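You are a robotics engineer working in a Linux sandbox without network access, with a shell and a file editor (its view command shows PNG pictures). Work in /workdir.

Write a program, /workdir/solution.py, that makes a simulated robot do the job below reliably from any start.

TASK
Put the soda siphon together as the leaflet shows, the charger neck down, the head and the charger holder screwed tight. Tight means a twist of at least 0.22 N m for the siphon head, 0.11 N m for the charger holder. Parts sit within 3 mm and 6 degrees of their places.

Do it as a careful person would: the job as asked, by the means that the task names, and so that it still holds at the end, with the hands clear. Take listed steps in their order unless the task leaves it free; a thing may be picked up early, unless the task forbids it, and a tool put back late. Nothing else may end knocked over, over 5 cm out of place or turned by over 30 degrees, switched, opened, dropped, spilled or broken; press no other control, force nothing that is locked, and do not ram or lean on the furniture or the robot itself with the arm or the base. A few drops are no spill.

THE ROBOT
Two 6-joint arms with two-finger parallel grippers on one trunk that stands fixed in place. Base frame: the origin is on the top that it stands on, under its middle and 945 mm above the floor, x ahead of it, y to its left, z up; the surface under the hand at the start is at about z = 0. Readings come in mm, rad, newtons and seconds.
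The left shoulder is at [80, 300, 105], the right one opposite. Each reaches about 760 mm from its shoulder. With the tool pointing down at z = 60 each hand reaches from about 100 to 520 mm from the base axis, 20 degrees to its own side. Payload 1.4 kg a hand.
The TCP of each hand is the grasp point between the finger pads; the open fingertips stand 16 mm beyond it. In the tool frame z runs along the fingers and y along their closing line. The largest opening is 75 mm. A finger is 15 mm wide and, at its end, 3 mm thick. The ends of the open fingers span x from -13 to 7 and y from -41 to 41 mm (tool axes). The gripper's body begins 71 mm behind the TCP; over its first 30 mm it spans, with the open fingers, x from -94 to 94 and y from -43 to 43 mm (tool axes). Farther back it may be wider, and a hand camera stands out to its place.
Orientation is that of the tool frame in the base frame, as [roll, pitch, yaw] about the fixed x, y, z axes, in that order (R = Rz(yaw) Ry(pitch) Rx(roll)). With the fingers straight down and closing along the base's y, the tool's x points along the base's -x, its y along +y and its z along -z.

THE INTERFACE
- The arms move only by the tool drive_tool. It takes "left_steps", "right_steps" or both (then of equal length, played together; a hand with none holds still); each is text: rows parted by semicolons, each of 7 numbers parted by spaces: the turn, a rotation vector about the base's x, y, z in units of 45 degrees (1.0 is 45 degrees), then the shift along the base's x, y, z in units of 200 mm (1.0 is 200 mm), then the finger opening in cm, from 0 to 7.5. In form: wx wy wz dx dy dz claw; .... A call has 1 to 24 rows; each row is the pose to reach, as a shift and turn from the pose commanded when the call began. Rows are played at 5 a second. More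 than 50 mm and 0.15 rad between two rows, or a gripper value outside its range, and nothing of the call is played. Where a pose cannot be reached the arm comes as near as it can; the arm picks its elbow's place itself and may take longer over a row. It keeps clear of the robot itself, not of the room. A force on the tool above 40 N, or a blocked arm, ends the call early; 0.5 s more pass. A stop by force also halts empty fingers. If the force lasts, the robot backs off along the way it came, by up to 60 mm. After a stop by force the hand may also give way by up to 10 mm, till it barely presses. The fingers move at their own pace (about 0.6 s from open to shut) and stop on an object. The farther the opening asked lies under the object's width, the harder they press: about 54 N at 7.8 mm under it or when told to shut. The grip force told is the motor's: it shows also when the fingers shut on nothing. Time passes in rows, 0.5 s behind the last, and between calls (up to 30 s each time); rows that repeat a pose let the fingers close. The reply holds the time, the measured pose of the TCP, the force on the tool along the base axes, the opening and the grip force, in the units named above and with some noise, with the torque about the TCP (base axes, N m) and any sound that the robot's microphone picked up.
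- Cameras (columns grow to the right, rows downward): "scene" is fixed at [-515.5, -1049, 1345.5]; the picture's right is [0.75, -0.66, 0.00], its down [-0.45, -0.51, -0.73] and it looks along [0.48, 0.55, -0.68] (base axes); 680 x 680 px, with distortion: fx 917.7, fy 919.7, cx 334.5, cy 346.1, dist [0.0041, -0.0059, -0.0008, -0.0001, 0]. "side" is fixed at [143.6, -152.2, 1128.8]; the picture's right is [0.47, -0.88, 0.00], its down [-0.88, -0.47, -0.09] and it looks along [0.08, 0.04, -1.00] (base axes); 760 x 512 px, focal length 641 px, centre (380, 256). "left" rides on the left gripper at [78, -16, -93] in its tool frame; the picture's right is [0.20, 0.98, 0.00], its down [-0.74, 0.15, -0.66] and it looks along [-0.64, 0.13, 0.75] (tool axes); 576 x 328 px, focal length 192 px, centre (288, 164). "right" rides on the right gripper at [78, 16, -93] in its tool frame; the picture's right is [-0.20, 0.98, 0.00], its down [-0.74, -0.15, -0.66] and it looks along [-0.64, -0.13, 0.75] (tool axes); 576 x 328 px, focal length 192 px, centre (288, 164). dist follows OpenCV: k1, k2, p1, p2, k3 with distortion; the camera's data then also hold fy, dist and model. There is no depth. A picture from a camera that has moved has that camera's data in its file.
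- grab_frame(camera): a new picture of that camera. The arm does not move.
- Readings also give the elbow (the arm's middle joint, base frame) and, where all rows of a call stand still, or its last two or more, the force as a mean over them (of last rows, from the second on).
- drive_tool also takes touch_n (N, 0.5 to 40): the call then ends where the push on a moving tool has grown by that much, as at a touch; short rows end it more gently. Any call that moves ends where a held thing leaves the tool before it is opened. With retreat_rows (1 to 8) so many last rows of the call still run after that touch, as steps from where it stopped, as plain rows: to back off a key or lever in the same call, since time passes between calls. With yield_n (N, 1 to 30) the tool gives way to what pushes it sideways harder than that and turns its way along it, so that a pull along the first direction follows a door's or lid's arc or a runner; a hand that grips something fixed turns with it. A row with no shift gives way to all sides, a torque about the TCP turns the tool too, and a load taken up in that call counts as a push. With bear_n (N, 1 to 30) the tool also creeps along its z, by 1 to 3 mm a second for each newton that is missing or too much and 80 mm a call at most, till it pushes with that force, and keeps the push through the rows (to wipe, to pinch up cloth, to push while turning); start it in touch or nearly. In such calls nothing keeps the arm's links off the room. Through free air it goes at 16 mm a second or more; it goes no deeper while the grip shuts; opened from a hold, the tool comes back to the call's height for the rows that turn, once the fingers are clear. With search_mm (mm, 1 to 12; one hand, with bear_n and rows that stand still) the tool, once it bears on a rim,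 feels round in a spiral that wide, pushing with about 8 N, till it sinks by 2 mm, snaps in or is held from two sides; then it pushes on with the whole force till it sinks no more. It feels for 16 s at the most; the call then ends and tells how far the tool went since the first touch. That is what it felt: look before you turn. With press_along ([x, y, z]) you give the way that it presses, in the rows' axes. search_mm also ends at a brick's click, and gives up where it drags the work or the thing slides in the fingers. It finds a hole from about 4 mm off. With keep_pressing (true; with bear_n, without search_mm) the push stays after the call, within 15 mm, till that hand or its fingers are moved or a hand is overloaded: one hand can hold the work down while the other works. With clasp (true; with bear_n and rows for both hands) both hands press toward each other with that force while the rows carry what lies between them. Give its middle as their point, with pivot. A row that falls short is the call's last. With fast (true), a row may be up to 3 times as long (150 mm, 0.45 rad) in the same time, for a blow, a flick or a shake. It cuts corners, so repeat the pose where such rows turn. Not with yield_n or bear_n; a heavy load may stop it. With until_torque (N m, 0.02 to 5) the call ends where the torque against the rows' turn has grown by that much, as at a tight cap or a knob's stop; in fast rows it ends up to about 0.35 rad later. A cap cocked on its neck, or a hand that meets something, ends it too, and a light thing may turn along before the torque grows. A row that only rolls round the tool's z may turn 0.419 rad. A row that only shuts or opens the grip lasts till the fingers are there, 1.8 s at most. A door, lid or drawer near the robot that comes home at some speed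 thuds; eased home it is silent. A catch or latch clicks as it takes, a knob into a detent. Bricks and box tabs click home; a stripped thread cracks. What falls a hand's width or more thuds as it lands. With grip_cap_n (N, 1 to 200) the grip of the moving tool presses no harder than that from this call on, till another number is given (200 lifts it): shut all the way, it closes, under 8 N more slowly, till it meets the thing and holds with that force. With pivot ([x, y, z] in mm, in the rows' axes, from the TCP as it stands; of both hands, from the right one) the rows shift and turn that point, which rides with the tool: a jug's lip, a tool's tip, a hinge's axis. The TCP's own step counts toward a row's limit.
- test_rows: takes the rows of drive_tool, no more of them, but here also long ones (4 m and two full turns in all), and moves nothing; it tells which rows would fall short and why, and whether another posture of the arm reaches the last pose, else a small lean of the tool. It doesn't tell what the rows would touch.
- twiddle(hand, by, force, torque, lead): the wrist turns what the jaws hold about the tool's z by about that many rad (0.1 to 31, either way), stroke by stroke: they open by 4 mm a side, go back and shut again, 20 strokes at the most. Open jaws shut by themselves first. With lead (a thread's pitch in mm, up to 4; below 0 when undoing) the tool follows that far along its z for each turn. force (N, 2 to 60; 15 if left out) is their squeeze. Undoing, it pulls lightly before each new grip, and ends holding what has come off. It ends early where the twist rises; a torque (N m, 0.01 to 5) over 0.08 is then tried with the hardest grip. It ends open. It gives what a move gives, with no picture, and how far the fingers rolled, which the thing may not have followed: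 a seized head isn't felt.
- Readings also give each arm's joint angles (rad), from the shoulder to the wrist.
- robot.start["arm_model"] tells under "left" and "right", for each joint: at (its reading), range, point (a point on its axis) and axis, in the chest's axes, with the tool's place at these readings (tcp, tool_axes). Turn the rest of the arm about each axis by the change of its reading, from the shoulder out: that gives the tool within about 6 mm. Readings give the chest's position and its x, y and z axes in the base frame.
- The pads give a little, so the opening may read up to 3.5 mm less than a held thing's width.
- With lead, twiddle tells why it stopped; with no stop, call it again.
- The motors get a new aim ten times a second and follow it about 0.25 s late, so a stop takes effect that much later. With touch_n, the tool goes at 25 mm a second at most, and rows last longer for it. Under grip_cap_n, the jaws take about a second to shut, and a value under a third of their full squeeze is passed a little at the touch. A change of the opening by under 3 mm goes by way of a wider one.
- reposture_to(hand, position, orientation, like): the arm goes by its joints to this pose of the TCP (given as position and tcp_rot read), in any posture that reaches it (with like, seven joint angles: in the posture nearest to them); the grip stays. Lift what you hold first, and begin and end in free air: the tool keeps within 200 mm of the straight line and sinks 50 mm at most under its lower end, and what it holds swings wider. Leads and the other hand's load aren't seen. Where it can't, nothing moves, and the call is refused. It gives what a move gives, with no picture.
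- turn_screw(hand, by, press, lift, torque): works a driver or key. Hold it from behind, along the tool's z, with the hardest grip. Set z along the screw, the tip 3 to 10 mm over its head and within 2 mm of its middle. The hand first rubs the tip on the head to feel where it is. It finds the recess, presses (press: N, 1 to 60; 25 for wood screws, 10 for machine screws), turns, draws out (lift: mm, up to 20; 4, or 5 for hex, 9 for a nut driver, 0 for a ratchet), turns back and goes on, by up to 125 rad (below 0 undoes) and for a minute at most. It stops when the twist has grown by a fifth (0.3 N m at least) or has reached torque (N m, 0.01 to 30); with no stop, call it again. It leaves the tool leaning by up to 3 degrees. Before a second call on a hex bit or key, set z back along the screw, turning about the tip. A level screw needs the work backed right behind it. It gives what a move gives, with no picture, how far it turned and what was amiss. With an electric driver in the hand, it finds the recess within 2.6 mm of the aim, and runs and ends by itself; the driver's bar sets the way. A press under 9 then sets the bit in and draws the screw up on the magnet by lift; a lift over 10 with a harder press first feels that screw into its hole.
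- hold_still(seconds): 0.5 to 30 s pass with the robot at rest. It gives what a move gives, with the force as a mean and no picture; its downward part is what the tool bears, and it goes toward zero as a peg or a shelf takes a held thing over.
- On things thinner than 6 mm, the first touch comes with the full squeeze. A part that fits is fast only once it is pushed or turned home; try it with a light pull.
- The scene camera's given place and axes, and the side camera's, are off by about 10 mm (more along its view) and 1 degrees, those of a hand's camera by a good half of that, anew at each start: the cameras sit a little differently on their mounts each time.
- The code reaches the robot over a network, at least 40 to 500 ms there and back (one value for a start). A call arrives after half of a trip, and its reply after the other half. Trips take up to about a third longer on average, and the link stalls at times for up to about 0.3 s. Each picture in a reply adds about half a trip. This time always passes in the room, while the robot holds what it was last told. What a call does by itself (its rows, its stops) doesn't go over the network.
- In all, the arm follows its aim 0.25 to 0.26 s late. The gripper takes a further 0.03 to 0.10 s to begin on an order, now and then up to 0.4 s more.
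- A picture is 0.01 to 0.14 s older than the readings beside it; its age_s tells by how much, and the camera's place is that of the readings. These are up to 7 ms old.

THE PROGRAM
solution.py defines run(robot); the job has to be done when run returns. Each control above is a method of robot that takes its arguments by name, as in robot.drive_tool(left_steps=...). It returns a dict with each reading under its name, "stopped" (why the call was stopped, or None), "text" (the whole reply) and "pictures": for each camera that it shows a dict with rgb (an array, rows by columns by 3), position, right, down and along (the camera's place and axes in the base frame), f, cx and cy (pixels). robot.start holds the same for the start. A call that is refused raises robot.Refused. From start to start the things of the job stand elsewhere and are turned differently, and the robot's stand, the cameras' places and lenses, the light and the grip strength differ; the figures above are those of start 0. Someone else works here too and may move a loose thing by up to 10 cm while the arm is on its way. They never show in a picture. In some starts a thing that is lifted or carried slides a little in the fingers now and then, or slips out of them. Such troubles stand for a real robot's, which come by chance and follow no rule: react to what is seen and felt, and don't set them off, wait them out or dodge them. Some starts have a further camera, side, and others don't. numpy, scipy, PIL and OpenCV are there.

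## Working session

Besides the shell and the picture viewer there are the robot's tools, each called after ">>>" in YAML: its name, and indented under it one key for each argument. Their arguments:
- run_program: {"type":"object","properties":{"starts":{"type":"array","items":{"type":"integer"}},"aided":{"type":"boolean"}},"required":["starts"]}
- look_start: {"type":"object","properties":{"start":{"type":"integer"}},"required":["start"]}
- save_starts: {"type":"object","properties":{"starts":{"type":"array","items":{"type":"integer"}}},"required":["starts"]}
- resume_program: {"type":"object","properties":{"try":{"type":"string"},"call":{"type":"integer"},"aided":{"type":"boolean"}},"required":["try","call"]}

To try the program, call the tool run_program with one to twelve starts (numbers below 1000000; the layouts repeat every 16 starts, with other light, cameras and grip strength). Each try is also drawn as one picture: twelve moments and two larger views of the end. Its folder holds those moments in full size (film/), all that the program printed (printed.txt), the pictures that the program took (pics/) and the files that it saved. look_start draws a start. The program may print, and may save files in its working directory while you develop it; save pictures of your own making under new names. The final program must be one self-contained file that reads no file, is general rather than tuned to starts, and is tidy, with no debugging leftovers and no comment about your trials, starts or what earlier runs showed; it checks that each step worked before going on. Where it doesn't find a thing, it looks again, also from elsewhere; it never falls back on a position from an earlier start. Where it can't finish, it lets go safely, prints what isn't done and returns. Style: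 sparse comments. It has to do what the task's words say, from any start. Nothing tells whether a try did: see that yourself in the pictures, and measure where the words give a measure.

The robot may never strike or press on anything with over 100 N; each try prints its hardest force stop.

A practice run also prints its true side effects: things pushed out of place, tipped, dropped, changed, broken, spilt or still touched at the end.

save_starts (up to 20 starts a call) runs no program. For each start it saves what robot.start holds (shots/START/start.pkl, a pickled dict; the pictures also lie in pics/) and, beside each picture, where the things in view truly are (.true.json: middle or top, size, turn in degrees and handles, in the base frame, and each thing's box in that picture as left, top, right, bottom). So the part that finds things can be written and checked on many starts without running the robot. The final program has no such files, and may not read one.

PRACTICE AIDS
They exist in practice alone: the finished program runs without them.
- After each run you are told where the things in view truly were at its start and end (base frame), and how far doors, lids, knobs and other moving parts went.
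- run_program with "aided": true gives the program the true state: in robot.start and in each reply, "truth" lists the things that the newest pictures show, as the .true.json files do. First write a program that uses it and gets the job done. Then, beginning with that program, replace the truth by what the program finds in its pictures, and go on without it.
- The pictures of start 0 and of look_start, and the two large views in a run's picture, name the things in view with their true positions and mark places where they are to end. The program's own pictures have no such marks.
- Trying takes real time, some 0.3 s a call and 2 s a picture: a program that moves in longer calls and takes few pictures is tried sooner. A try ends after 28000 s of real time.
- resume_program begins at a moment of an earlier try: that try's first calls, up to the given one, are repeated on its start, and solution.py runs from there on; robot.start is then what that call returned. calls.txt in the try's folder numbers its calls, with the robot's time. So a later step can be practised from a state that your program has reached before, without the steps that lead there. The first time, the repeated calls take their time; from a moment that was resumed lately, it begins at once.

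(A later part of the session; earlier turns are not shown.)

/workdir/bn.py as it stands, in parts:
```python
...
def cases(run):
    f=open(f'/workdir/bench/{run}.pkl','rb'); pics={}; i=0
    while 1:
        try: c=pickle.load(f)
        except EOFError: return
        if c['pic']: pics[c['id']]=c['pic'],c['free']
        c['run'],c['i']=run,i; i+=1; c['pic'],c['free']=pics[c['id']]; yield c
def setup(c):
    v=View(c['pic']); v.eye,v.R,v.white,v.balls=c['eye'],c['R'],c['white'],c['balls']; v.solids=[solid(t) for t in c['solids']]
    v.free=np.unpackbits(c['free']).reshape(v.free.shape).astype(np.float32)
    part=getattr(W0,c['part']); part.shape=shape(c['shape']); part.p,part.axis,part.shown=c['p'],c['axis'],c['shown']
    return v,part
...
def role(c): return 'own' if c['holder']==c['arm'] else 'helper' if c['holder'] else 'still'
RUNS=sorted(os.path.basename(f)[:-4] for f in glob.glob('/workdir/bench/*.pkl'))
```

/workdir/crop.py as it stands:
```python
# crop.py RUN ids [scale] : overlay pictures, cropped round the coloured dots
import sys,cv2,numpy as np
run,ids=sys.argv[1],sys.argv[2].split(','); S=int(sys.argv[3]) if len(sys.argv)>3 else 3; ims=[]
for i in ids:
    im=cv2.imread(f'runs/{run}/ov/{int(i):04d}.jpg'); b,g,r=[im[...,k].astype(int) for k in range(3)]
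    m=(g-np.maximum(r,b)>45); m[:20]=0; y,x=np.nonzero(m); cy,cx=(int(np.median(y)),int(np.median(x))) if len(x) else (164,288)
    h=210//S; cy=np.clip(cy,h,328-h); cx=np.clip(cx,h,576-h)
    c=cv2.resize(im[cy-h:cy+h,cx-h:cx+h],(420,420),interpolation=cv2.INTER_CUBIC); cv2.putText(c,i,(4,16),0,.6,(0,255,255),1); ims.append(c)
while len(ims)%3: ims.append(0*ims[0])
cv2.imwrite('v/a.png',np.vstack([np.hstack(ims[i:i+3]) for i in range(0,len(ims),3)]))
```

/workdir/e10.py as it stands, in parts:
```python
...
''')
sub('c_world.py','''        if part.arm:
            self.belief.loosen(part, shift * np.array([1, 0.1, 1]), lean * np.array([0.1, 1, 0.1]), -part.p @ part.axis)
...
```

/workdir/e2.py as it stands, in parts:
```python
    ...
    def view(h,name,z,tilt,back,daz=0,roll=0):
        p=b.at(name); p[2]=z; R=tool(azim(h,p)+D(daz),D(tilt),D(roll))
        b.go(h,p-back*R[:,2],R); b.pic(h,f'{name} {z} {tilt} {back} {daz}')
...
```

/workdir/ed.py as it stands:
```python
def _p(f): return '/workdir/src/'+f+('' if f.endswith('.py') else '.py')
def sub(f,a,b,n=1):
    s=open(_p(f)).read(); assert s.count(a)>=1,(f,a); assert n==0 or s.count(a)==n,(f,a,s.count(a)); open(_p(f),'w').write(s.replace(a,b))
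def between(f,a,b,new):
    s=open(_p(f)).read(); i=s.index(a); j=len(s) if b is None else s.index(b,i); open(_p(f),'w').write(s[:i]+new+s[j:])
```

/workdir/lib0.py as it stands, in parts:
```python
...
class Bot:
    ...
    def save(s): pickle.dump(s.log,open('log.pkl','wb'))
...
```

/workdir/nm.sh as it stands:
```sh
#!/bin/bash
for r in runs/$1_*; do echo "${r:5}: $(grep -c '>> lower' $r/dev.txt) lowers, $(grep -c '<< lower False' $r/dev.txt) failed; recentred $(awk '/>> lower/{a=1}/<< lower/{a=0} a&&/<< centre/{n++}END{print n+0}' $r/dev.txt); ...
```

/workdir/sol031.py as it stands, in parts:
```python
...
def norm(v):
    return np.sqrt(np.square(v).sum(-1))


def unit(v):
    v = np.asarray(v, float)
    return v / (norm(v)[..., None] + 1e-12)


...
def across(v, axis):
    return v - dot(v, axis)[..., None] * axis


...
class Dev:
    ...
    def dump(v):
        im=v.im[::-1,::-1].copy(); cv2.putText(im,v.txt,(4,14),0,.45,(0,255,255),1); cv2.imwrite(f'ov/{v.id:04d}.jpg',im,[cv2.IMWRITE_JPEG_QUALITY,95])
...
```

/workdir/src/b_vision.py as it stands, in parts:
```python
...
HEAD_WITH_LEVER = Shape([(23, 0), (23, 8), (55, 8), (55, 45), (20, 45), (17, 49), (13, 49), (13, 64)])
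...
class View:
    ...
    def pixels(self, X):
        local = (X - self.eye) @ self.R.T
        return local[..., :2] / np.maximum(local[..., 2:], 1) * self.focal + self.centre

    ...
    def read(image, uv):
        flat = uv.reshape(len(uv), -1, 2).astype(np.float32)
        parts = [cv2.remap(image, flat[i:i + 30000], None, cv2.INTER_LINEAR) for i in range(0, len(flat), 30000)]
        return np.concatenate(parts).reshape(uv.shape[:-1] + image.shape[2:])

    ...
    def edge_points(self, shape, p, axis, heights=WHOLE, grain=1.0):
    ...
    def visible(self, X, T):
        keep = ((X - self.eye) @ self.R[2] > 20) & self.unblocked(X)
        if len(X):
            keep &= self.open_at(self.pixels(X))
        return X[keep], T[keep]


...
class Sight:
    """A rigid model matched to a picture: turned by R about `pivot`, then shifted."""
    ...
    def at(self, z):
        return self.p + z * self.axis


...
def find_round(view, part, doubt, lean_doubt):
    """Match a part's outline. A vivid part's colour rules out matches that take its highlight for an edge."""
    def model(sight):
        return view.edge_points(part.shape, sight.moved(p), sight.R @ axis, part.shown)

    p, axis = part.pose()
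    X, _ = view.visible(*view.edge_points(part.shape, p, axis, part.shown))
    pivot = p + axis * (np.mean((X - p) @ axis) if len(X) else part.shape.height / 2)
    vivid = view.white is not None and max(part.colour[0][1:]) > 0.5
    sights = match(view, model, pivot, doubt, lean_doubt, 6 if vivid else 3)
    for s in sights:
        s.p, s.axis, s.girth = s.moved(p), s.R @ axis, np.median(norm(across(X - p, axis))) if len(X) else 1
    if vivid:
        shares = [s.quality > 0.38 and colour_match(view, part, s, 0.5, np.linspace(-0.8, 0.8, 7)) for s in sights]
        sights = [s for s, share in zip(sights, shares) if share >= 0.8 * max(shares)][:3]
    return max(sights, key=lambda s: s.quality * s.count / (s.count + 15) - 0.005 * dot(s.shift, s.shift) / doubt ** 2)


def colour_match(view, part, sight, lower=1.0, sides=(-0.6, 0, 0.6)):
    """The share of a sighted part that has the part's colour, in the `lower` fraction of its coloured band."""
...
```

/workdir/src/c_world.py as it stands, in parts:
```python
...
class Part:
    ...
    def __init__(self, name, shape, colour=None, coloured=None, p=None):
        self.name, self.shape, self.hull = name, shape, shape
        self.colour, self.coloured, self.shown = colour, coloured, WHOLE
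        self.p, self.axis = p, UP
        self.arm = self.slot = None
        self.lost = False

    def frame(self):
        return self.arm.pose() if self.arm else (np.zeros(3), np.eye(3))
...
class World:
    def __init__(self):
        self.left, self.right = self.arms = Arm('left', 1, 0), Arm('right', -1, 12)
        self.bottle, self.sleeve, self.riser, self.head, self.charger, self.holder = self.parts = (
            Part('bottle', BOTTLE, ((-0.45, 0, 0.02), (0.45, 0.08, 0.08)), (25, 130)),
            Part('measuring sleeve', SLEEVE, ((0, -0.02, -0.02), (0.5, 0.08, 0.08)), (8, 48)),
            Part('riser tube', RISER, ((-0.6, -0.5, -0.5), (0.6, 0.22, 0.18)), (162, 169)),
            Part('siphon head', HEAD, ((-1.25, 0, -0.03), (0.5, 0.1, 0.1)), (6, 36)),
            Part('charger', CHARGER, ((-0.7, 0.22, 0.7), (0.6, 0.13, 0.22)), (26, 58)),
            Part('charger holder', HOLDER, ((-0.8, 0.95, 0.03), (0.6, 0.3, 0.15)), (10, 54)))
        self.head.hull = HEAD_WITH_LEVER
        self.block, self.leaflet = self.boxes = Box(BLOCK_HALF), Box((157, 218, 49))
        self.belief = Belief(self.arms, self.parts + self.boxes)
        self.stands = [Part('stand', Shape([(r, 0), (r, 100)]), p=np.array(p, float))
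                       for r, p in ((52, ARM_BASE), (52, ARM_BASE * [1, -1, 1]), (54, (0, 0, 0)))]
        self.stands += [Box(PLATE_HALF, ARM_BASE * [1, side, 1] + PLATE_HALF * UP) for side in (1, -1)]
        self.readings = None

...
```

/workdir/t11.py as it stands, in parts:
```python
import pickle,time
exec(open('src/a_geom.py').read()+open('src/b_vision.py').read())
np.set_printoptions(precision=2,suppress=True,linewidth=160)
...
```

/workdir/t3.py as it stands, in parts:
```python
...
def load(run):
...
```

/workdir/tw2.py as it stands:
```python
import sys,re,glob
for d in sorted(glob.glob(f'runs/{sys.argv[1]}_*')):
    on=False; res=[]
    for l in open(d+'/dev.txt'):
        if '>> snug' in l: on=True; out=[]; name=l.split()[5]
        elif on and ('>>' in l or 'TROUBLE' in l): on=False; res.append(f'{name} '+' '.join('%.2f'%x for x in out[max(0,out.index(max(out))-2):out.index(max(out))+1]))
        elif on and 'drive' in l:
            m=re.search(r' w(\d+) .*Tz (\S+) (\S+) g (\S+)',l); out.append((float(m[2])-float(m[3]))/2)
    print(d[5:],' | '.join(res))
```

```bash
cd /workdir; ./nm.sh 031 | cut -c1-330; python3 tw2.py 031; grep -nE ">> (mount|locate|approach|pick|put_down|shove|insert)|TROUBLE|<< (shove|detour)|see . head" runs/031_start246/dev.txt | sed -n '/>> mount head/,$p' | cut -c1-190 | head -70
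```

```text
031_start192: 5 lowers, 0 failed; recentred 1; 7 posts; seated- 0; maxF 9; 344 approach the charger holder is not where it was;
031_start193: 5 lowers, 0 failed; recentred 0; 7 posts; seated- 0; maxF 11; 
031_start199: 5 lowers, 0 failed; recentred 4; 7 posts; seated- 0; maxF 7; 
031_start204: 5 lowers, 0 failed; recentred 0; 7 posts; seated- 0; maxF 6; 
031_start205: 5 lowers, 0 failed; recentred 0; 7 posts; seated- 0; maxF 10; 
031_start208: 5 lowers, 0 failed; recentred 1; 7 posts; seated- 0; maxF 10; 
031_start211: 6 lowers, 1 failed; recentred 2; 8 posts; seated- 0; maxF 6; 
031_start219: 5 lowers, 0 failed; recentred 1; 7 posts; seated- 0; maxF 9; 202 travel the siphon head slipped out of the left hand;
031_start223: 5 lowers, 0 failed; recentred 2; 7 posts; seated- 0; maxF 5; 49 travel the measuring sleeve slipped out of the left hand;386 approach the charger holder is not where it was;
031_start241: 6 lowers, 1 failed; recentred 3; 8 posts; seated- 0; maxF 11; 338 approach stopped in row 3 (left hand): the arm was blocked (hand on something outside); the commanded pose is now the measured one;353 approach the charger holder is not where it was;
031_start246: 2 lowers, 0 failed; recentred 0; 3 posts; seated- 0; maxF 6; 161 travel the siphon head slipped out of the left hand;222 mount neither hand can take the siphon head to its place;239 mount neither hand can take the siphon head to its place;256 mount neither hand can take the siphon head to its place;266 mount neithe
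031_start248: 6 lowers, 1 failed; recentred 3; 8 posts; seated- 0; maxF 6; 
031_start192 head 0.23 0.36 0.45 | holder 0.11 0.24 0.41
031_start193 head 0.15 0.34 0.37 | holder 0.06 0.17 0.45
031_start199 head 0.35 0.42 0.49 | holder 0.26 0.30 0.39
031_start204 head 0.23 0.41 0.51 | holder 0.14 0.20 0.37
031_start205 head 0.14 0.36 0.47 | holder 0.10 0.31 0.49
031_start208 head 0.36 0.43 0.45 | holder 0.25 0.35 0.55
031_start211 head 0.07 0.29 0.48 | holder 0.12 0.12 0.40
031_start219 head 0.12 0.35 0.49 | holder 0.16 0.21 0.40
031_start223 head 0.21 0.43 0.47 | holder 0.21 0.30 0.40
031_start241 head 0.25 0.26 0.36 | holder 0.35 0.34 0.39
031_start246 
031_start248 head 0.22 0.39 0.39 | holder 0.14 0.32 0.37
264:[144 382s] >> mount head False t=205
268:[147 390s] >> pick left head 67/42 az-97 t=214
269:[147 390s] >> approach left head 67/42 az-97 t=214
272:[150 398s]    see l head True q0.74 n153 sh [1.5 0.1 1.3] rot [-0.2  0.2 -0. ] est [ 115.8 -176.1   31.8] [ 0.1 -0.1] true [127.0, -171.0, 32.0] 0 s0.4
274:[152 401s]    see l head True q0.68 n193 sh [-0.5  1.1  2.4] rot [-1.2  0.2  0. ] est [ 115.7 -175.1   31.8] [0.2 0. ] true [127.0, -171.0, 32.0] 0 s1.2
277:[155 405s]    see l head True q0.74 n186 sh [0.4 1.3 1.4] rot [-1.7  0.1 -0. ] est [ 115.9 -173.8   31.8] [0.2 0.1] true [127.0, -171.0, 32.0] 0 s1.7
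279:[157 409s]    see l head True q0.72 n138 sh [ 0.8 -1.5 -0.8] rot [ 1.4 -0.3 -0. ] est [ 116.3 -173.6   31.7] [-0.3 -0.7] true [127.0, -171.0, 32.0] 0 s1.5
282:[160 414s]    see l head True q0.73 n138 sh [ 0.1 -1.8 -0.8] rot [0.6 0.3 0. ] est [ 114.6 -171.9   64.4] [-0.  -1.9] true [126.0, -168.0, 64.0] 1 s1.1
283:[160 414s] >> insert left t=232
285:[161 418s] TROUBLE travel the siphon head slipped out of the left hand
286:[161 418s] >> mount head True t=235
292:[166 427s] >> locate head t=244
331:[219 557s]    see l head True q0.88 n45 sh [-0.  -0.6  1.8] rot [-11.6 -10.1  15.4] est [ 112.1 -285.5   20.8] [-48.3  22.9] s2.5
332:[219 557s]    see l head True q0.93 n21 sh [-2.5 -2.4 -0.3] rot [ 0.  -0.4 -0.5] est [ 111.5 -286.    20.8] [-48.2  23. ] s0.5
333:[219 557s]    see l head True q0.77 n26 sh [ 0.4 -1.8  1.1] rot [0.1 0.2 0. ] est [ 111.5 -286.5   20.9] [-48.3  23. ] s0.4
334:[219 557s]    see l head True q0.94 n25 sh [-0.6 -2.1 -2.2] rot [0.1 0.1 0. ] est [ 111.6 -287.    20.7] [-48.3  23. ] s0.5
335:[219 557s]    see l head True q0.88 n26 sh [-0.5 -0.5 -0.5] rot [ 0.1  0.  -0.1] est [ 111.5 -287.1   20.7] [-48.3  23.1] s0.1
344:[222 572s] >> shove head t=370
345:[222 573s] << shove False
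346:[222 573s] << detour (-1,None,None)
347:[222 573s] TROUBLE mount neither hand can take the siphon head to its place
348:[222 573s] >> mount head True t=370
349:[222 573s] >> locate head t=370
361:[236 602s]    see l head True q0.69 n33 sh [  1.1 -42.7 -25.2] rot [ 4.3 -0.5 -0.1] est [ 128.  -343.    17.2] [ -6.5 -55.6] s4.2
362:[236 602s]    see l head True q0.63 n35 sh [11.5  4.2  2.1] rot [ 0.8 -0.2  0.5] est [ 132.4 -339.5   17.7] [ -6.1 -55.4] s2.4
363:[236 602s]    see l head True q0.68 n31 sh [-12.2   1.5  -1.9] rot [ 0.5  0.1 -0.7] est [ 127.3 -338.4   17.8] [ -6.4 -55.3] s2.4
364:[236 602s]    see l head True q0.62 n34 sh [8.3 6.  6.5] rot [-2.6 -0.3  2.6] est [ 129.3 -335.7   18.5] [ -5.7 -55.4] s3.2
373:[239 610s] >> shove head t=407
374:[239 610s] << shove False
375:[239 610s] << detour (-1,None,None)
376:[239 610s] TROUBLE mount neither hand can take the siphon head to its place
377:[239 610s] >> mount head True t=407
378:[239 610s] >> locate head t=407
390:[253 641s]    see l head True q0.75 n42 sh [ 4.6 -6.3  0.1] rot [ -7.4 -12.4   6.3] est [ 115.5 -291.7   20. ] [-49.8  19.3] s1.9
391:[253 641s]    see l head True q0.90 n43 sh [-2.3  3.6  5.2] rot [ 0.7 -1.6 -3.2] est [ 114.8 -288.9   20.6] [-48.8  21.4] s2.7
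392:[253 641s]    see l head True q0.90 n45 sh [-1.3  1.2  1.5] rot [ 0.1 -0.5 -0.7] est [ 113.8 -288.4   20.7] [-48.7  21.6] s1.0
393:[253 641s]    see l head True q0.84 n48 sh [3.2 2.9 1.8] rot [ 0.1 -0.5 -0.8] est [ 115.3 -287.4   21. ] [-48.5  21.8] s1.3
402:[256 656s] >> shove head t=447
403:[256 656s] << shove False
404:[256 656s] << detour (-1,None,None)
405:[256 656s] TROUBLE mount neither hand can take the siphon head to its place
406:[256 656s] >> mount head True t=447
407:[256 656s] >> locate head t=447
413:[263 672s]    see l head True q0.89 n43 sh [-0.3  3.8  5.6] rot [ -6.7 -12.3   1.9] est [ 112.1 -287.5   21. ] [-48.2  23.5] s1.8
414:[263 672s]    see l head True q0.84 n44 sh [2.1 1.6 3.3] rot [-0.2 -0.5 -0.1] est [ 112.  -286.5   21.5] [-48.1  23.6] s1.2
423:[266 686s] >> shove head t=474
424:[266 686s] << shove False
425:[266 686s] << detour (-1,None,None)
426:[266 686s] TROUBLE mount neither hand can take the siphon head to its place
427:[266 686s] >> mount head True t=474
428:[266 686s] >> locate head t=474
434:[273 701s]    see l head True q0.46 n45 sh [ -1.3  -5.9 -18.7] rot [-0.5 -0.6  4.7] est [ 133.  -315.7   19.1] [ 11.6 -55.7] s2.8
435:[273 701s]    see l head False q0.72 n33 sh [ 5.2 -8.1 11.1] rot [ 3.9  1.3 -3.4] est [ 133.  -315.7   19.1] [ 11.6 -55.7] s8.4
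444:[276 709s] >> shove head t=495
445:[276 709s] << shove False
446:[276 710s] << detour (0.15,(0.15,right,66/55),([170. -90.   0.],[0. 0. 1.]))
447:[276 710s] >> pick right head 66/55 az-72 t=495
448:[276 710s] >> approach right head 66/55 az-72 t=495
451:[279 716s]    see r head False q0.28 n93 sh [-9.1 14.9 10.8] rot [ 1.8  0.8 -3.4] est [ 133.2 -315.1   19. ] [ 11.6 -55.6] true [123.0, -285.0, 22.0] 112 s-1.0
452:[279 716s]    see r head False q0.28 n90 sh [-8.8 16.8  5. ] rot [ 0.3  0.8 -5.8] est [ 133.2 -315.1   19. ] [ 11.6 -55.6] true [123.0, -285.0, 22.0] 112 s-1.0
453:[280 718s]    see r head False q0.24 n120 sh [-8.1 12.3 14.2] rot [-2.1  0.  -3.7] est [ 133.2 -315.1   19. ] [ 11.6 -55.6] true [123.0, -285.0, 22.0] 112 s-1.0
454:[280 718s]    see r head False q0.24 n122 sh [-8.  12.2 14.4] rot [-2.6 -0.1 -3.8] est [ 133.2 -315.1   19. ] [ 11.6 -55.6] true [123.0, -285.0, 22.0] 112 s-1.0
455:[280 718s] TROUBLE approach the siphon head is not where it was
456:[280 718s] >> mount head True t=502
459:[282 723s] >> locate head t=508
471:[296 752s]    see l head True q0.87 n48 sh [1.2 0.7 4.3] rot [-10.8  -9.6  14. ] est [ 113.  -286.7   21.5] [-47.9  24.3] s2.4
472:[296 753s]    see l head True q0.76 n50 sh [0.9 1.1 0.9] rot [-0.2 -0.7 -0.2] est [ 113.5 -286.1   21.6] [-47.7  24.4] s0.7
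473:[296 753s]    see l head True q0.90 n47 sh [-0.1  1.   2.4] rot [-0.7 -0.5  1.1] est [ 113.4 -285.9   21.8] [-47.9  23.9] s0.9
482:[299 767s] >> shove head t=549
483:[299 767s] << shove False
```

```bash
cd /workdir; ls runs/031_start246/film; python3 - <<'E'
from PIL import Image
import glob
d='runs/031_start246/'
f=sorted(glob.glob(d+'film/*'))[-1]; print(f)
a=Image.open(f).convert('RGB'); print(a.size)
S=Image.new('RGB',(1152+680,680)); S.paste(a.crop((100,340,440,680)).resize((680,680),Image.LANCZOS),(0,0))
import os
ids=[i for i in (279,260,293,250,247) if os.path.exists(d+f'ov/{i:04d}.jpg')]; print(ids)
for k,i in enumerate(ids[:4]): S.paste(Image.open(d+f'ov/{i:04d}.jpg'),(680+576*(k%2),335*(k//2)))
S.save('v/a.png')
E
sed -n '/^\[330 /,/^\[356 /p' runs/031_start241/dev.txt | cut -c1-230 | head -50
```

```text
00_0s.png
01_27s.png
02_57s.png
03_101s.png
04_126s.png
05_159s.png
06_201s.png
07_253s.png
08_320s.png
09_455s.png
10_563s.png
11_690s.png
runs/031_start246/film/11_690s.png
(640, 400)
[279]
[330 1039s] drive l 7 d [-61.7 201.2 -17.8] w30  P [269.7 329.3 288.9] F [ 1.3 -0.2  2.2] Tz 0.02 0.0 g 75.1 0.1  
[331 1042s] drive r 12 d [ -47.5 -332.    49.1] w70  P [ 280.9 -321.7  302.9] F [-0.3  0.2  2.1] Tz 0.01 0.04 g 74.8 0.2  
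[331 1042s] >> pick left holder 50/55 az-60 t=506
[331 1042s] >> approach left holder 50/55 az-60 t=506
[332 1044s] drive l 8 d [ -13.9 -236.6  -13. ] w47  P [254.7  95.  276.1] F [ 0.9 -0.4  0.8] Tz 0.05 -0.01 g 65.8 0.8  
[333 1046s] drive l 8 d [   6.7 -173.9 -190.6] w20  P [259.5 -82.6  87. ] F [-0.4  0.   1.2] Tz 0.04 0.05 g 61.2 0.1  
[334 1048s]    see l holder True q0.49 n77 sh [ -5.5   2.5 -16.9] rot [ 0.1 -0.1  0. ] est [ 277.3 -135.4   32.6] [-0.  -0.1] true [223.0, -120.0, 33.0] 1 s3.8
[335 1050s] drive l 7 d [  6.4 -16.6 -47.1] w2  P [ 272.6 -112.2   58.5] F [-0.4  1.3  3.2] Tz 0.02 0.05 g 61.2 0.2  
[336 1051s] drive l 3 d [ -4.1   9.9 -12.3] w3  P [ 273.2 -112.5   57.9] F [-0.8 -0.2  2.5] Tz 0.09 0.02 g 61.6 0.1  
[337 1053s] drive l 3 d [ -4.4  10.  -11.3] w3  P [ 273.1 -112.3   57.1] F [-0.1 -0.8  5.6] Tz 0.04 -0.01 g 61.6 0.2  
[338 1054s] drive l 3 d [ -4.9  10.1 -10.2] w3  P [ 273.3 -117.    62.1] F [-0.5 -0.7  0.6] Tz 0.0 0.02 g 61.2 0.0 STOP stopped in row 3 (left hand): the arm was blocked (hand on something outside); the commanded pose is now the m
[338 1054s] TROUBLE approach stopped in row 3 (left hand): the arm was blocked (hand on something outside); the commanded pose is now the measured one
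[338 1054s] >> mount holder True t=518
[339 1056s] drive l 3 d [-16.1  28.2  37. ] w0  P [259.7 -85.4  94.4] F [ 0.1 -1.4 -1.1] Tz -0.01 0.03 g 61.2 0.0  SND stops so far: 1
[340 1058s] drive l 8 d [-35.8 194.5 152.3] w46  P [222.  110.7 243.7] F [-0.3 -1.3 -2.4] Tz 0.05 -0.03 g 74.9 0.0  SND stops so far: 1
[341 1060s] drive l 8 d [ 47.5 221.8  32.4] w41  P [268.8 331.7 277.5] F [ 0.2 -0.2  0.4] Tz -0.03 0.03 g 74.9 0.0  SND stops so far: 1
[341 1060s] >> seated charger 217.50 t=524
[342 1062s] drive l 8 d [  30.1 -135.   -63.9] w50  P [298.7 199.7 215.5] F [-1.5  0.2 -0.7] Tz 0.03 -0.02 g 74.9 0.0  SND stops so far: 1
[343 1064s]    see l bottle True q0.67 n255 sh [-1.1 -2.5  0. ] rot [-0.5  0.2 -0. ] est [360.1 103.3  90. ] [-0.2 -0. ] true [349.0, 105.0, 90.0] 0 s0.6
[343 1064s]    see l charger True q0.78 n38 sh [ 1.2 -1.  -0.1] rot [-0.9 -0.8 -0. ] est [359.7 103.5 249.7] [-0.6  0.4] true [349.0, 105.0, 249.0] 0 s0.4
[343 1064s] SEAT charger dz -0.1 top off [-0.1  0.5] lean [-0.4  0.4]
[343 1064s] << seated True
[344 1066s] drive l 8 d [-29.3 132.1  69.2] w50  P [270.2 329.4 281.1] F [-0.2 -0.2  1.9] Tz 0.05 -0.03 g 74.9 0.1  SND stops so far: 1
[344 1066s] >> pick left holder 50/55 az-60 t=530
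[344 1066s] >> approach left holder 50/55 az-60 t=530
[345 1068s] drive l 8 d [ -14.6 -255.6  -24.5] w45  P [255.9  77.6 257.2] F [1.5 0.7 1.3] Tz -0.01 0.0 g 65.8 0.3  SND stops so far: 1
[346 1071s] drive l 8 d [  -0.  -156.6 -176.5] w18  P [254.7 -82.9  85.3] F [-0.1 -0.5 -0.1] Tz -0.02 0.02 g 62.8 0.1  SND stops so far: 1
[347 1072s]    see l holder True q0.48 n70 sh [ -8.3  10.3 -18.4] rot [-0.7  0.8  0. ] est [ 274.5 -130.6   32.1] [0.2 0. ] true [223.0, -119.0, 33.0] 0 s4.5
[348 1074s] drive l 7 d [  6.2 -10.8 -48.6] w3  P [ 264.9 -105.7   52.7] F [-1.4 -0.1  2. ] Tz 0.03 0.01 g 62.2 0.3  SND stops so far: 1
[349 1075s] drive l 3 d [-0.8  8.1 -9.5] w2  P [ 265.3 -105.7   51.8] F [-1.9  0.3  2.9] Tz 0.03 -0.03 g 62.2 0.8  SND stops so far: 1
[350 1077s] drive l 3 d [-1.5  8.5 -9.3] w2  P [ 266.3 -105.5   51.1] F [-1.4 -1.6  5. ] Tz 0.06 0.01 g 62.2 0.7  SND stops so far: 1
[351 1079s] drive l 3 d [-2.4  8.7 -8.7] w2  P [ 266.7 -105.1   50.6] F [-1.2  0.1  6.4] Tz 0.01 0.03 g 62.3 0.5  SND stops so far: 1
[352 1080s]    see l holder False q0.38 n112 sh [7.1 2.5 1.1] rot [ 0.2 -0.6  0. ] est [ 274.5 -130.6   32.1] [0.2 0. ] true [223.0, -119.0, 33.0] 0 s-1.0
[352 1080s]    see l holder False q0.45 n110 sh [-23.1 -12.4   2.5] rot [ 0.2 -0.6 -0. ] est [ 274.5 -130.6   32.1] [0.2 0. ] true [223.0, -119.0, 33.0] 0 s-1.0
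[353 1081s]    see l holder False q0.37 n114 sh [6.9 2.9 1.1] rot [ 0.4 -0.5 -0. ] est [ 274.5 -130.6   32.1] [0.2 0. ] true [223.0, -119.0, 33.0] 0 s-1.0
[353 1082s]    see l holder False q0.45 n110 sh [-23.1 -12.4   2.7] rot [-0.3 -0.9  0. ] est [ 274.5 -130.6   32.1] [0.2 0. ] true [223.0, -119.0, 33.0] 0 s-1.0
[353 1082s] TROUBLE approach the charger holder is not where it was
[353 1082s] >> mount holder True t=543
[354 1084s] drive l 3 d [-14.   22.1  41.6] w1  P [245.8 -55.5  54.9] F [ 0.8 -2.4  1.2] Tz 0.04 0.03 g 62.1 0.3  SND stops so far: 1
[355 1086s] drive l 8 d [-29.3 180.8 160.9] w15  P [214.5 134.  207.4] F [-0.4  0.2 -1. ] Tz 0.02 0.01 g 75.0 0.1  SND stops so far: 1
[356 1088s] drive l 7 d [ 48.  198.3  56.1] w47  P [261.9 333.5 263.4] F [ 0.2 -1.2 -0.3] Tz 0.05 0.05 g 75.0 0.1  SND stops so far: 1
```

View /workdir/v/a.png

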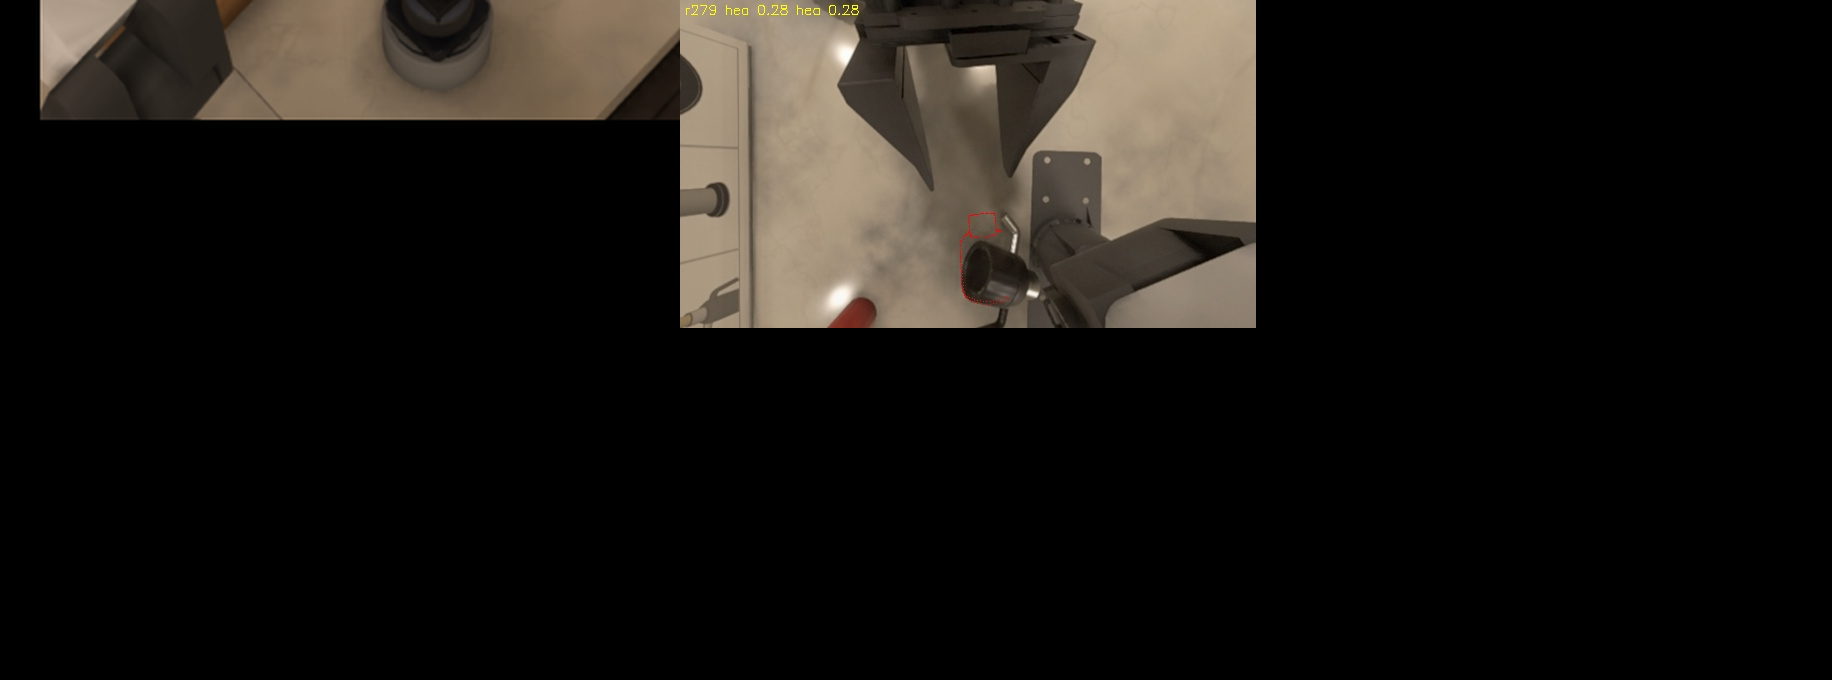

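```bash
cd /workdir; export OMP_NUM_THREADS=1; (for r in 241 246 223 219 208 211; do python3 harvest.py sol031.py 031_start$r; done >/tmp/h0 2>&1 & for r in 248 193 199 204 205 192; do python3 harvest.py sol031.py 031_start$r; done >/tmp/h1 2>&1; wait); grep -iE "error|assert" /tmp/h0 /tmp/h1 | head; python3 crop.py 031_start241 334,347,352 2; cat mc3.py | head -50
```

```text
from mc import *
def show(w,part,tag):
    t=time.time(); S=list(w.shoves(part)); b=max(S,key=lambda s:s[0],default=None)
    if b is None: print(tag,'NO SHOVE',time.time()-t); return False
    m,arm,R,s,e=b; a=unit(e-s); mid=part.at(part.shape.height/2)
    back=norm(e-s)-57; p0=part.p
    ext=max((-(part.p+z*part.axis-mid)@a+part.shape.radius_at(z)*norm(across(a,part.axis))) for z in (1,part.shape.height-1))
    part.p=part.p+a*(45+ext); r=top_merit(w.takes(part))
    print(tag,len(S),'m%.2f'%m,arm.name,'az%.0f tilt%.0f'%(bearing(-R[:,0])/DEG,np.arccos(-R[2,2])/DEG),s,e,'-> %.2f'%r,'%.1fs'%(time.time()-t)); return r>POOR
if __name__=='__main__':
    C=Counter()
    for i,N,w,part,near,g in cases(int(sys.argv[1])):
        w.bottle.p=np.array([-900.,0,0]); best=top_merit(w.takes(part))
        if best<=POOR:
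            tag=f'{i} {N} {part.name} {part.at(part.shape.height/2)} {near} {g:.0f} {best:.2f}'
            ok=False
            for k in range(3):
                p0=part.p
                if (ok:=show(w,part,tag if k==0 else "     again")) or part.p is p0: break
            C[ok]+=1
    print(C)
```

View /workdir/v/a.png

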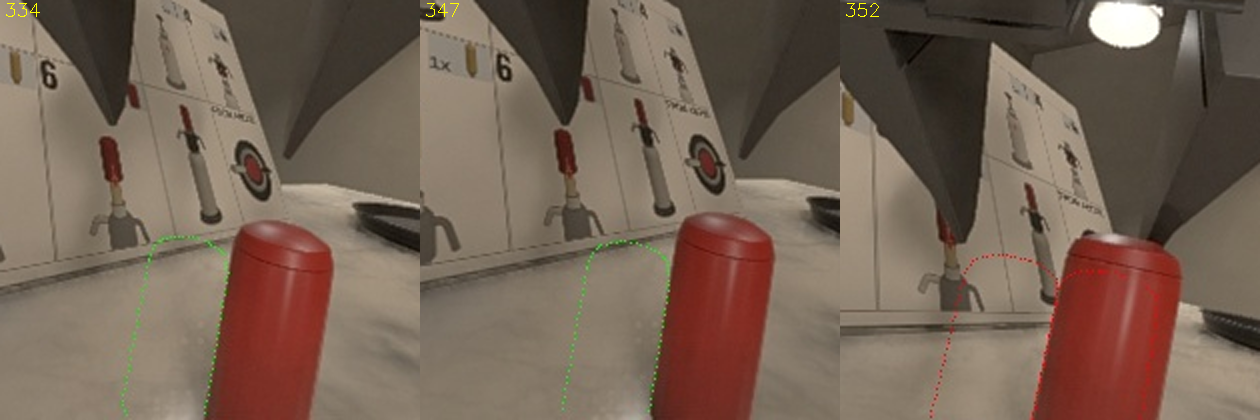

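```bash
cd /workdir; cat > b9.py <<'E'
from bn import *
rows=[]
for r in RUNS[int(sys.argv[1])::2]:
    for c in cases(r):
        p,axis,q,n=c['res']
        if q<.38 or n<20 or c['white'] is None or c['part'] not in ('holder','charger','head'): continue
        v,part=setup(c); s=Sight(p+axis*np.mean(part.coloured)); s.p,s.axis=p,axis
        rows.append(dict(run=r,id=c['id'],i=c['i'],part=c['part'],role=role(c),cm=colour_match(v,part,s),lo=colour_match(v,part,s,.5,np.linspace(-.8,.8,7)),q=q,n=n,now=c['now']))
pickle.dump(rows,open(f'b9_{sys.argv[1]}.pkl','wb'))
E
export OMP_NUM_THREADS=1; (python3 b9.py 0 & python3 b9.py 1; wait); python3 - <<'E'
import pickle,numpy as np
R=sum((pickle.load(open(f'b9_{i}.pkl','rb')) for i in (0,1)),[])
for part in ('holder','charger','head'):
    P=sorted((r for r in R if r['part']==part),key=lambda r:r['lo']); print(part,len(P),np.percentile([r['lo'] for r in P],[1,5,50]).round(2))
    print('   ','; '.join(f"{r['run'][:3]}_{r['run'][-3:]}:{r['id']} {r['role']} {r['lo']:.2f}/{r['cm']:.2f} q{r['q']:.2f}" for r in P[:14]))
E
```

```text
holder 1021 [0.58 0.71 0.92]
    031_241:334 still 0.00/0.00 q0.49; 031_241:347 still 0.00/0.00 q0.48; 029_223:519 helper 0.40/0.22 q0.61; 029_223:522 helper 0.43/0.29 q0.64; 029_223:519 helper 0.45/0.22 q0.58; 029_219:8 still 0.50/0.87 q0.96; 029_217:30 still 0.50/0.68 q0.96; 031_219:8 still 0.50/0.88 q0.97; 031_192:368 still 0.55/0.53 q0.65; 029_234:30 still 0.56/0.92 q0.98; 031_241:494 own 0.58/0.47 q0.84; 029_223:540 helper 0.59/0.48 q0.81; 029_223:540 helper 0.59/0.47 q0.80; 031_211:414 helper 0.60/0.47 q0.72
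charger 763 [0.48 0.61 0.9 ]
    029_211:288 helper 0.03/0.03 q0.68; 029_211:15 still 0.23/0.38 q0.67; 031_211:15 still 0.30/0.46 q0.67; 029_237:354 own 0.38/0.61 q0.75; 031_208:300 helper 0.41/0.40 q0.45; 031_211:350 helper 0.45/0.32 q0.75; 031_192:13 still 0.47/0.56 q0.51; 029_234:314 still 0.48/0.66 q0.40; 031_199:291 own 0.49/0.42 q0.74; 029_234:273 still 0.50/0.70 q0.76; 029_213:364 helper 0.50/0.64 q0.53; 031_208:15 still 0.50/0.45 q0.73; 029_223:290 helper 0.52/0.41 q0.69; 031_192:15 still 0.53/0.52 q0.64
head 718 [0.56 0.75 0.93]
    029_234:245 still 0.31/0.40 q0.68; 031_248:15 still 0.39/0.36 q0.57; 031_241:15 still 0.50/0.50 q0.67; 031_248:13 still 0.52/0.63 q0.62; 029_234:28 still 0.53/0.54 q0.85; 031_199:10 still 0.53/0.70 q0.73; 029_236:191 helper 0.54/0.72 q0.76; 031_223:319 still 0.55/0.64 q0.70; 029_236:196 still 0.60/0.80 q0.76; 029_236:185 helper 0.61/0.59 q0.70; 029_236:188 helper 0.61/0.66 q0.74; 029_234:158 helper 0.61/0.74 q0.70; 029_234:166 still 0.62/0.62 q0.68; 029_234:161 helper 0.62/0.72 q0.70
```

```bash
cd /workdir; python3 - <<'E'
exec(open('ed.py').read())
f='b_vision.py'
sub(f,'''    vivid = view.white is not None and max(part.colour[0][1:]) > 0.5
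''','''    vivid = part.vivid and view.white is not None
''')
sub(f,'''        sights = [s for s, share in zip(sights, shares) if share >= 0.8 * max(shares)][:3]
    return max(''','''        sights = [s for s, share in zip(sights, shares) if share >= 0.8 * max(shares)][:3]
        for s in sights if max(shares) < 0.25 else ():
            s.quality = 0
    return max(''')
sub('c_world.py','''        self.lost = False

    def frame''','''        self.lost = self.vivid = False

    def frame''')
sub('c_world.py','''        self.head.hull = HEAD_WITH_LEVER
''','''        self.head.hull = HEAD_WITH_LEVER
        self.head.vivid = self.charger.vivid = self.holder.vivid = True
''')
E
cat > b7.py <<'E'
from bn import *
n=0; ims=[]
for run in RUNS[int(sys.argv[1])::2]:
    for c in cases(run):
        if c['part'] in sys.argv[2].split(',') :
            v,part=setup(c); s=find_round(v,part,c['doubt'],c['lean']); n+=1
            d=norm(across(s.at(30)-c['res'][0]-30*c['res'][1],unit(s.at(30)-v.eye))); ok0=c['res'][2]>.44 and c['res'][3]>=20; ok1=s.quality>.44 and s.count>=20
            if (d>1.5 and (ok0 or ok1)) or ok0!=ok1:
                U=v.pixels(v.edge_points(part.shape,s.p,s.axis,c['shown'])[0]); k=150/max(np.ptp(U,axis=0).max(),20); mid=(U.max(0)+U.min(0))/2
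                M=np.array([[-k,0,100+k*mid[0]],[0,-k,120+k*mid[1]]]); im=cv2.warpAffine((255*(c['pic']['rgb']/255.)**.6).astype(np.uint8),M,(200,240),flags=cv2.INTER_CUBIC)
                for (p,a),col in ((c['res'][:2],(255,0,255)),((s.p,s.axis),(0,255,0))):
                    for u in v.pixels(v.visible(*v.edge_points(part.shape,p,a,c['shown']))[0]): cv2.circle(im,tuple((M@np.r_[u,1]).astype(int)),1,col,-1)
                cv2.putText(im,f"{run[1:3]}_{run[-3:]} {c['id']} {c['res'][2]:.2f}>{s.quality:.2f}",(2,12),0,.4,(255,255,0)); ims.append(im)
print(n,len(ims)); pickle.dump(ims,open(f'/tmp/b7_{sys.argv[1]}.pkl','wb'))
E
cat > b7.sh <<'E'
export OMP_NUM_THREADS=1; (python3 b7.py 0 $1 & python3 b7.py 1 $1; wait); python3 - <<'F'
import pickle
from PIL import Image
ims=sum((pickle.load(open(f'/tmp/b7_{i}.pkl','rb')) for i in (0,1)),[])
S=Image.new('RGB',(200*9,240*((len(ims)+8)//9)))
for i,im in enumerate(ims): S.paste(Image.fromarray(im),(200*(i%9),240*(i//9)))
S.save('v/a.png')
F
E
bash b7.sh head,holder,charger
```

```text
1158 6
1391 19
```

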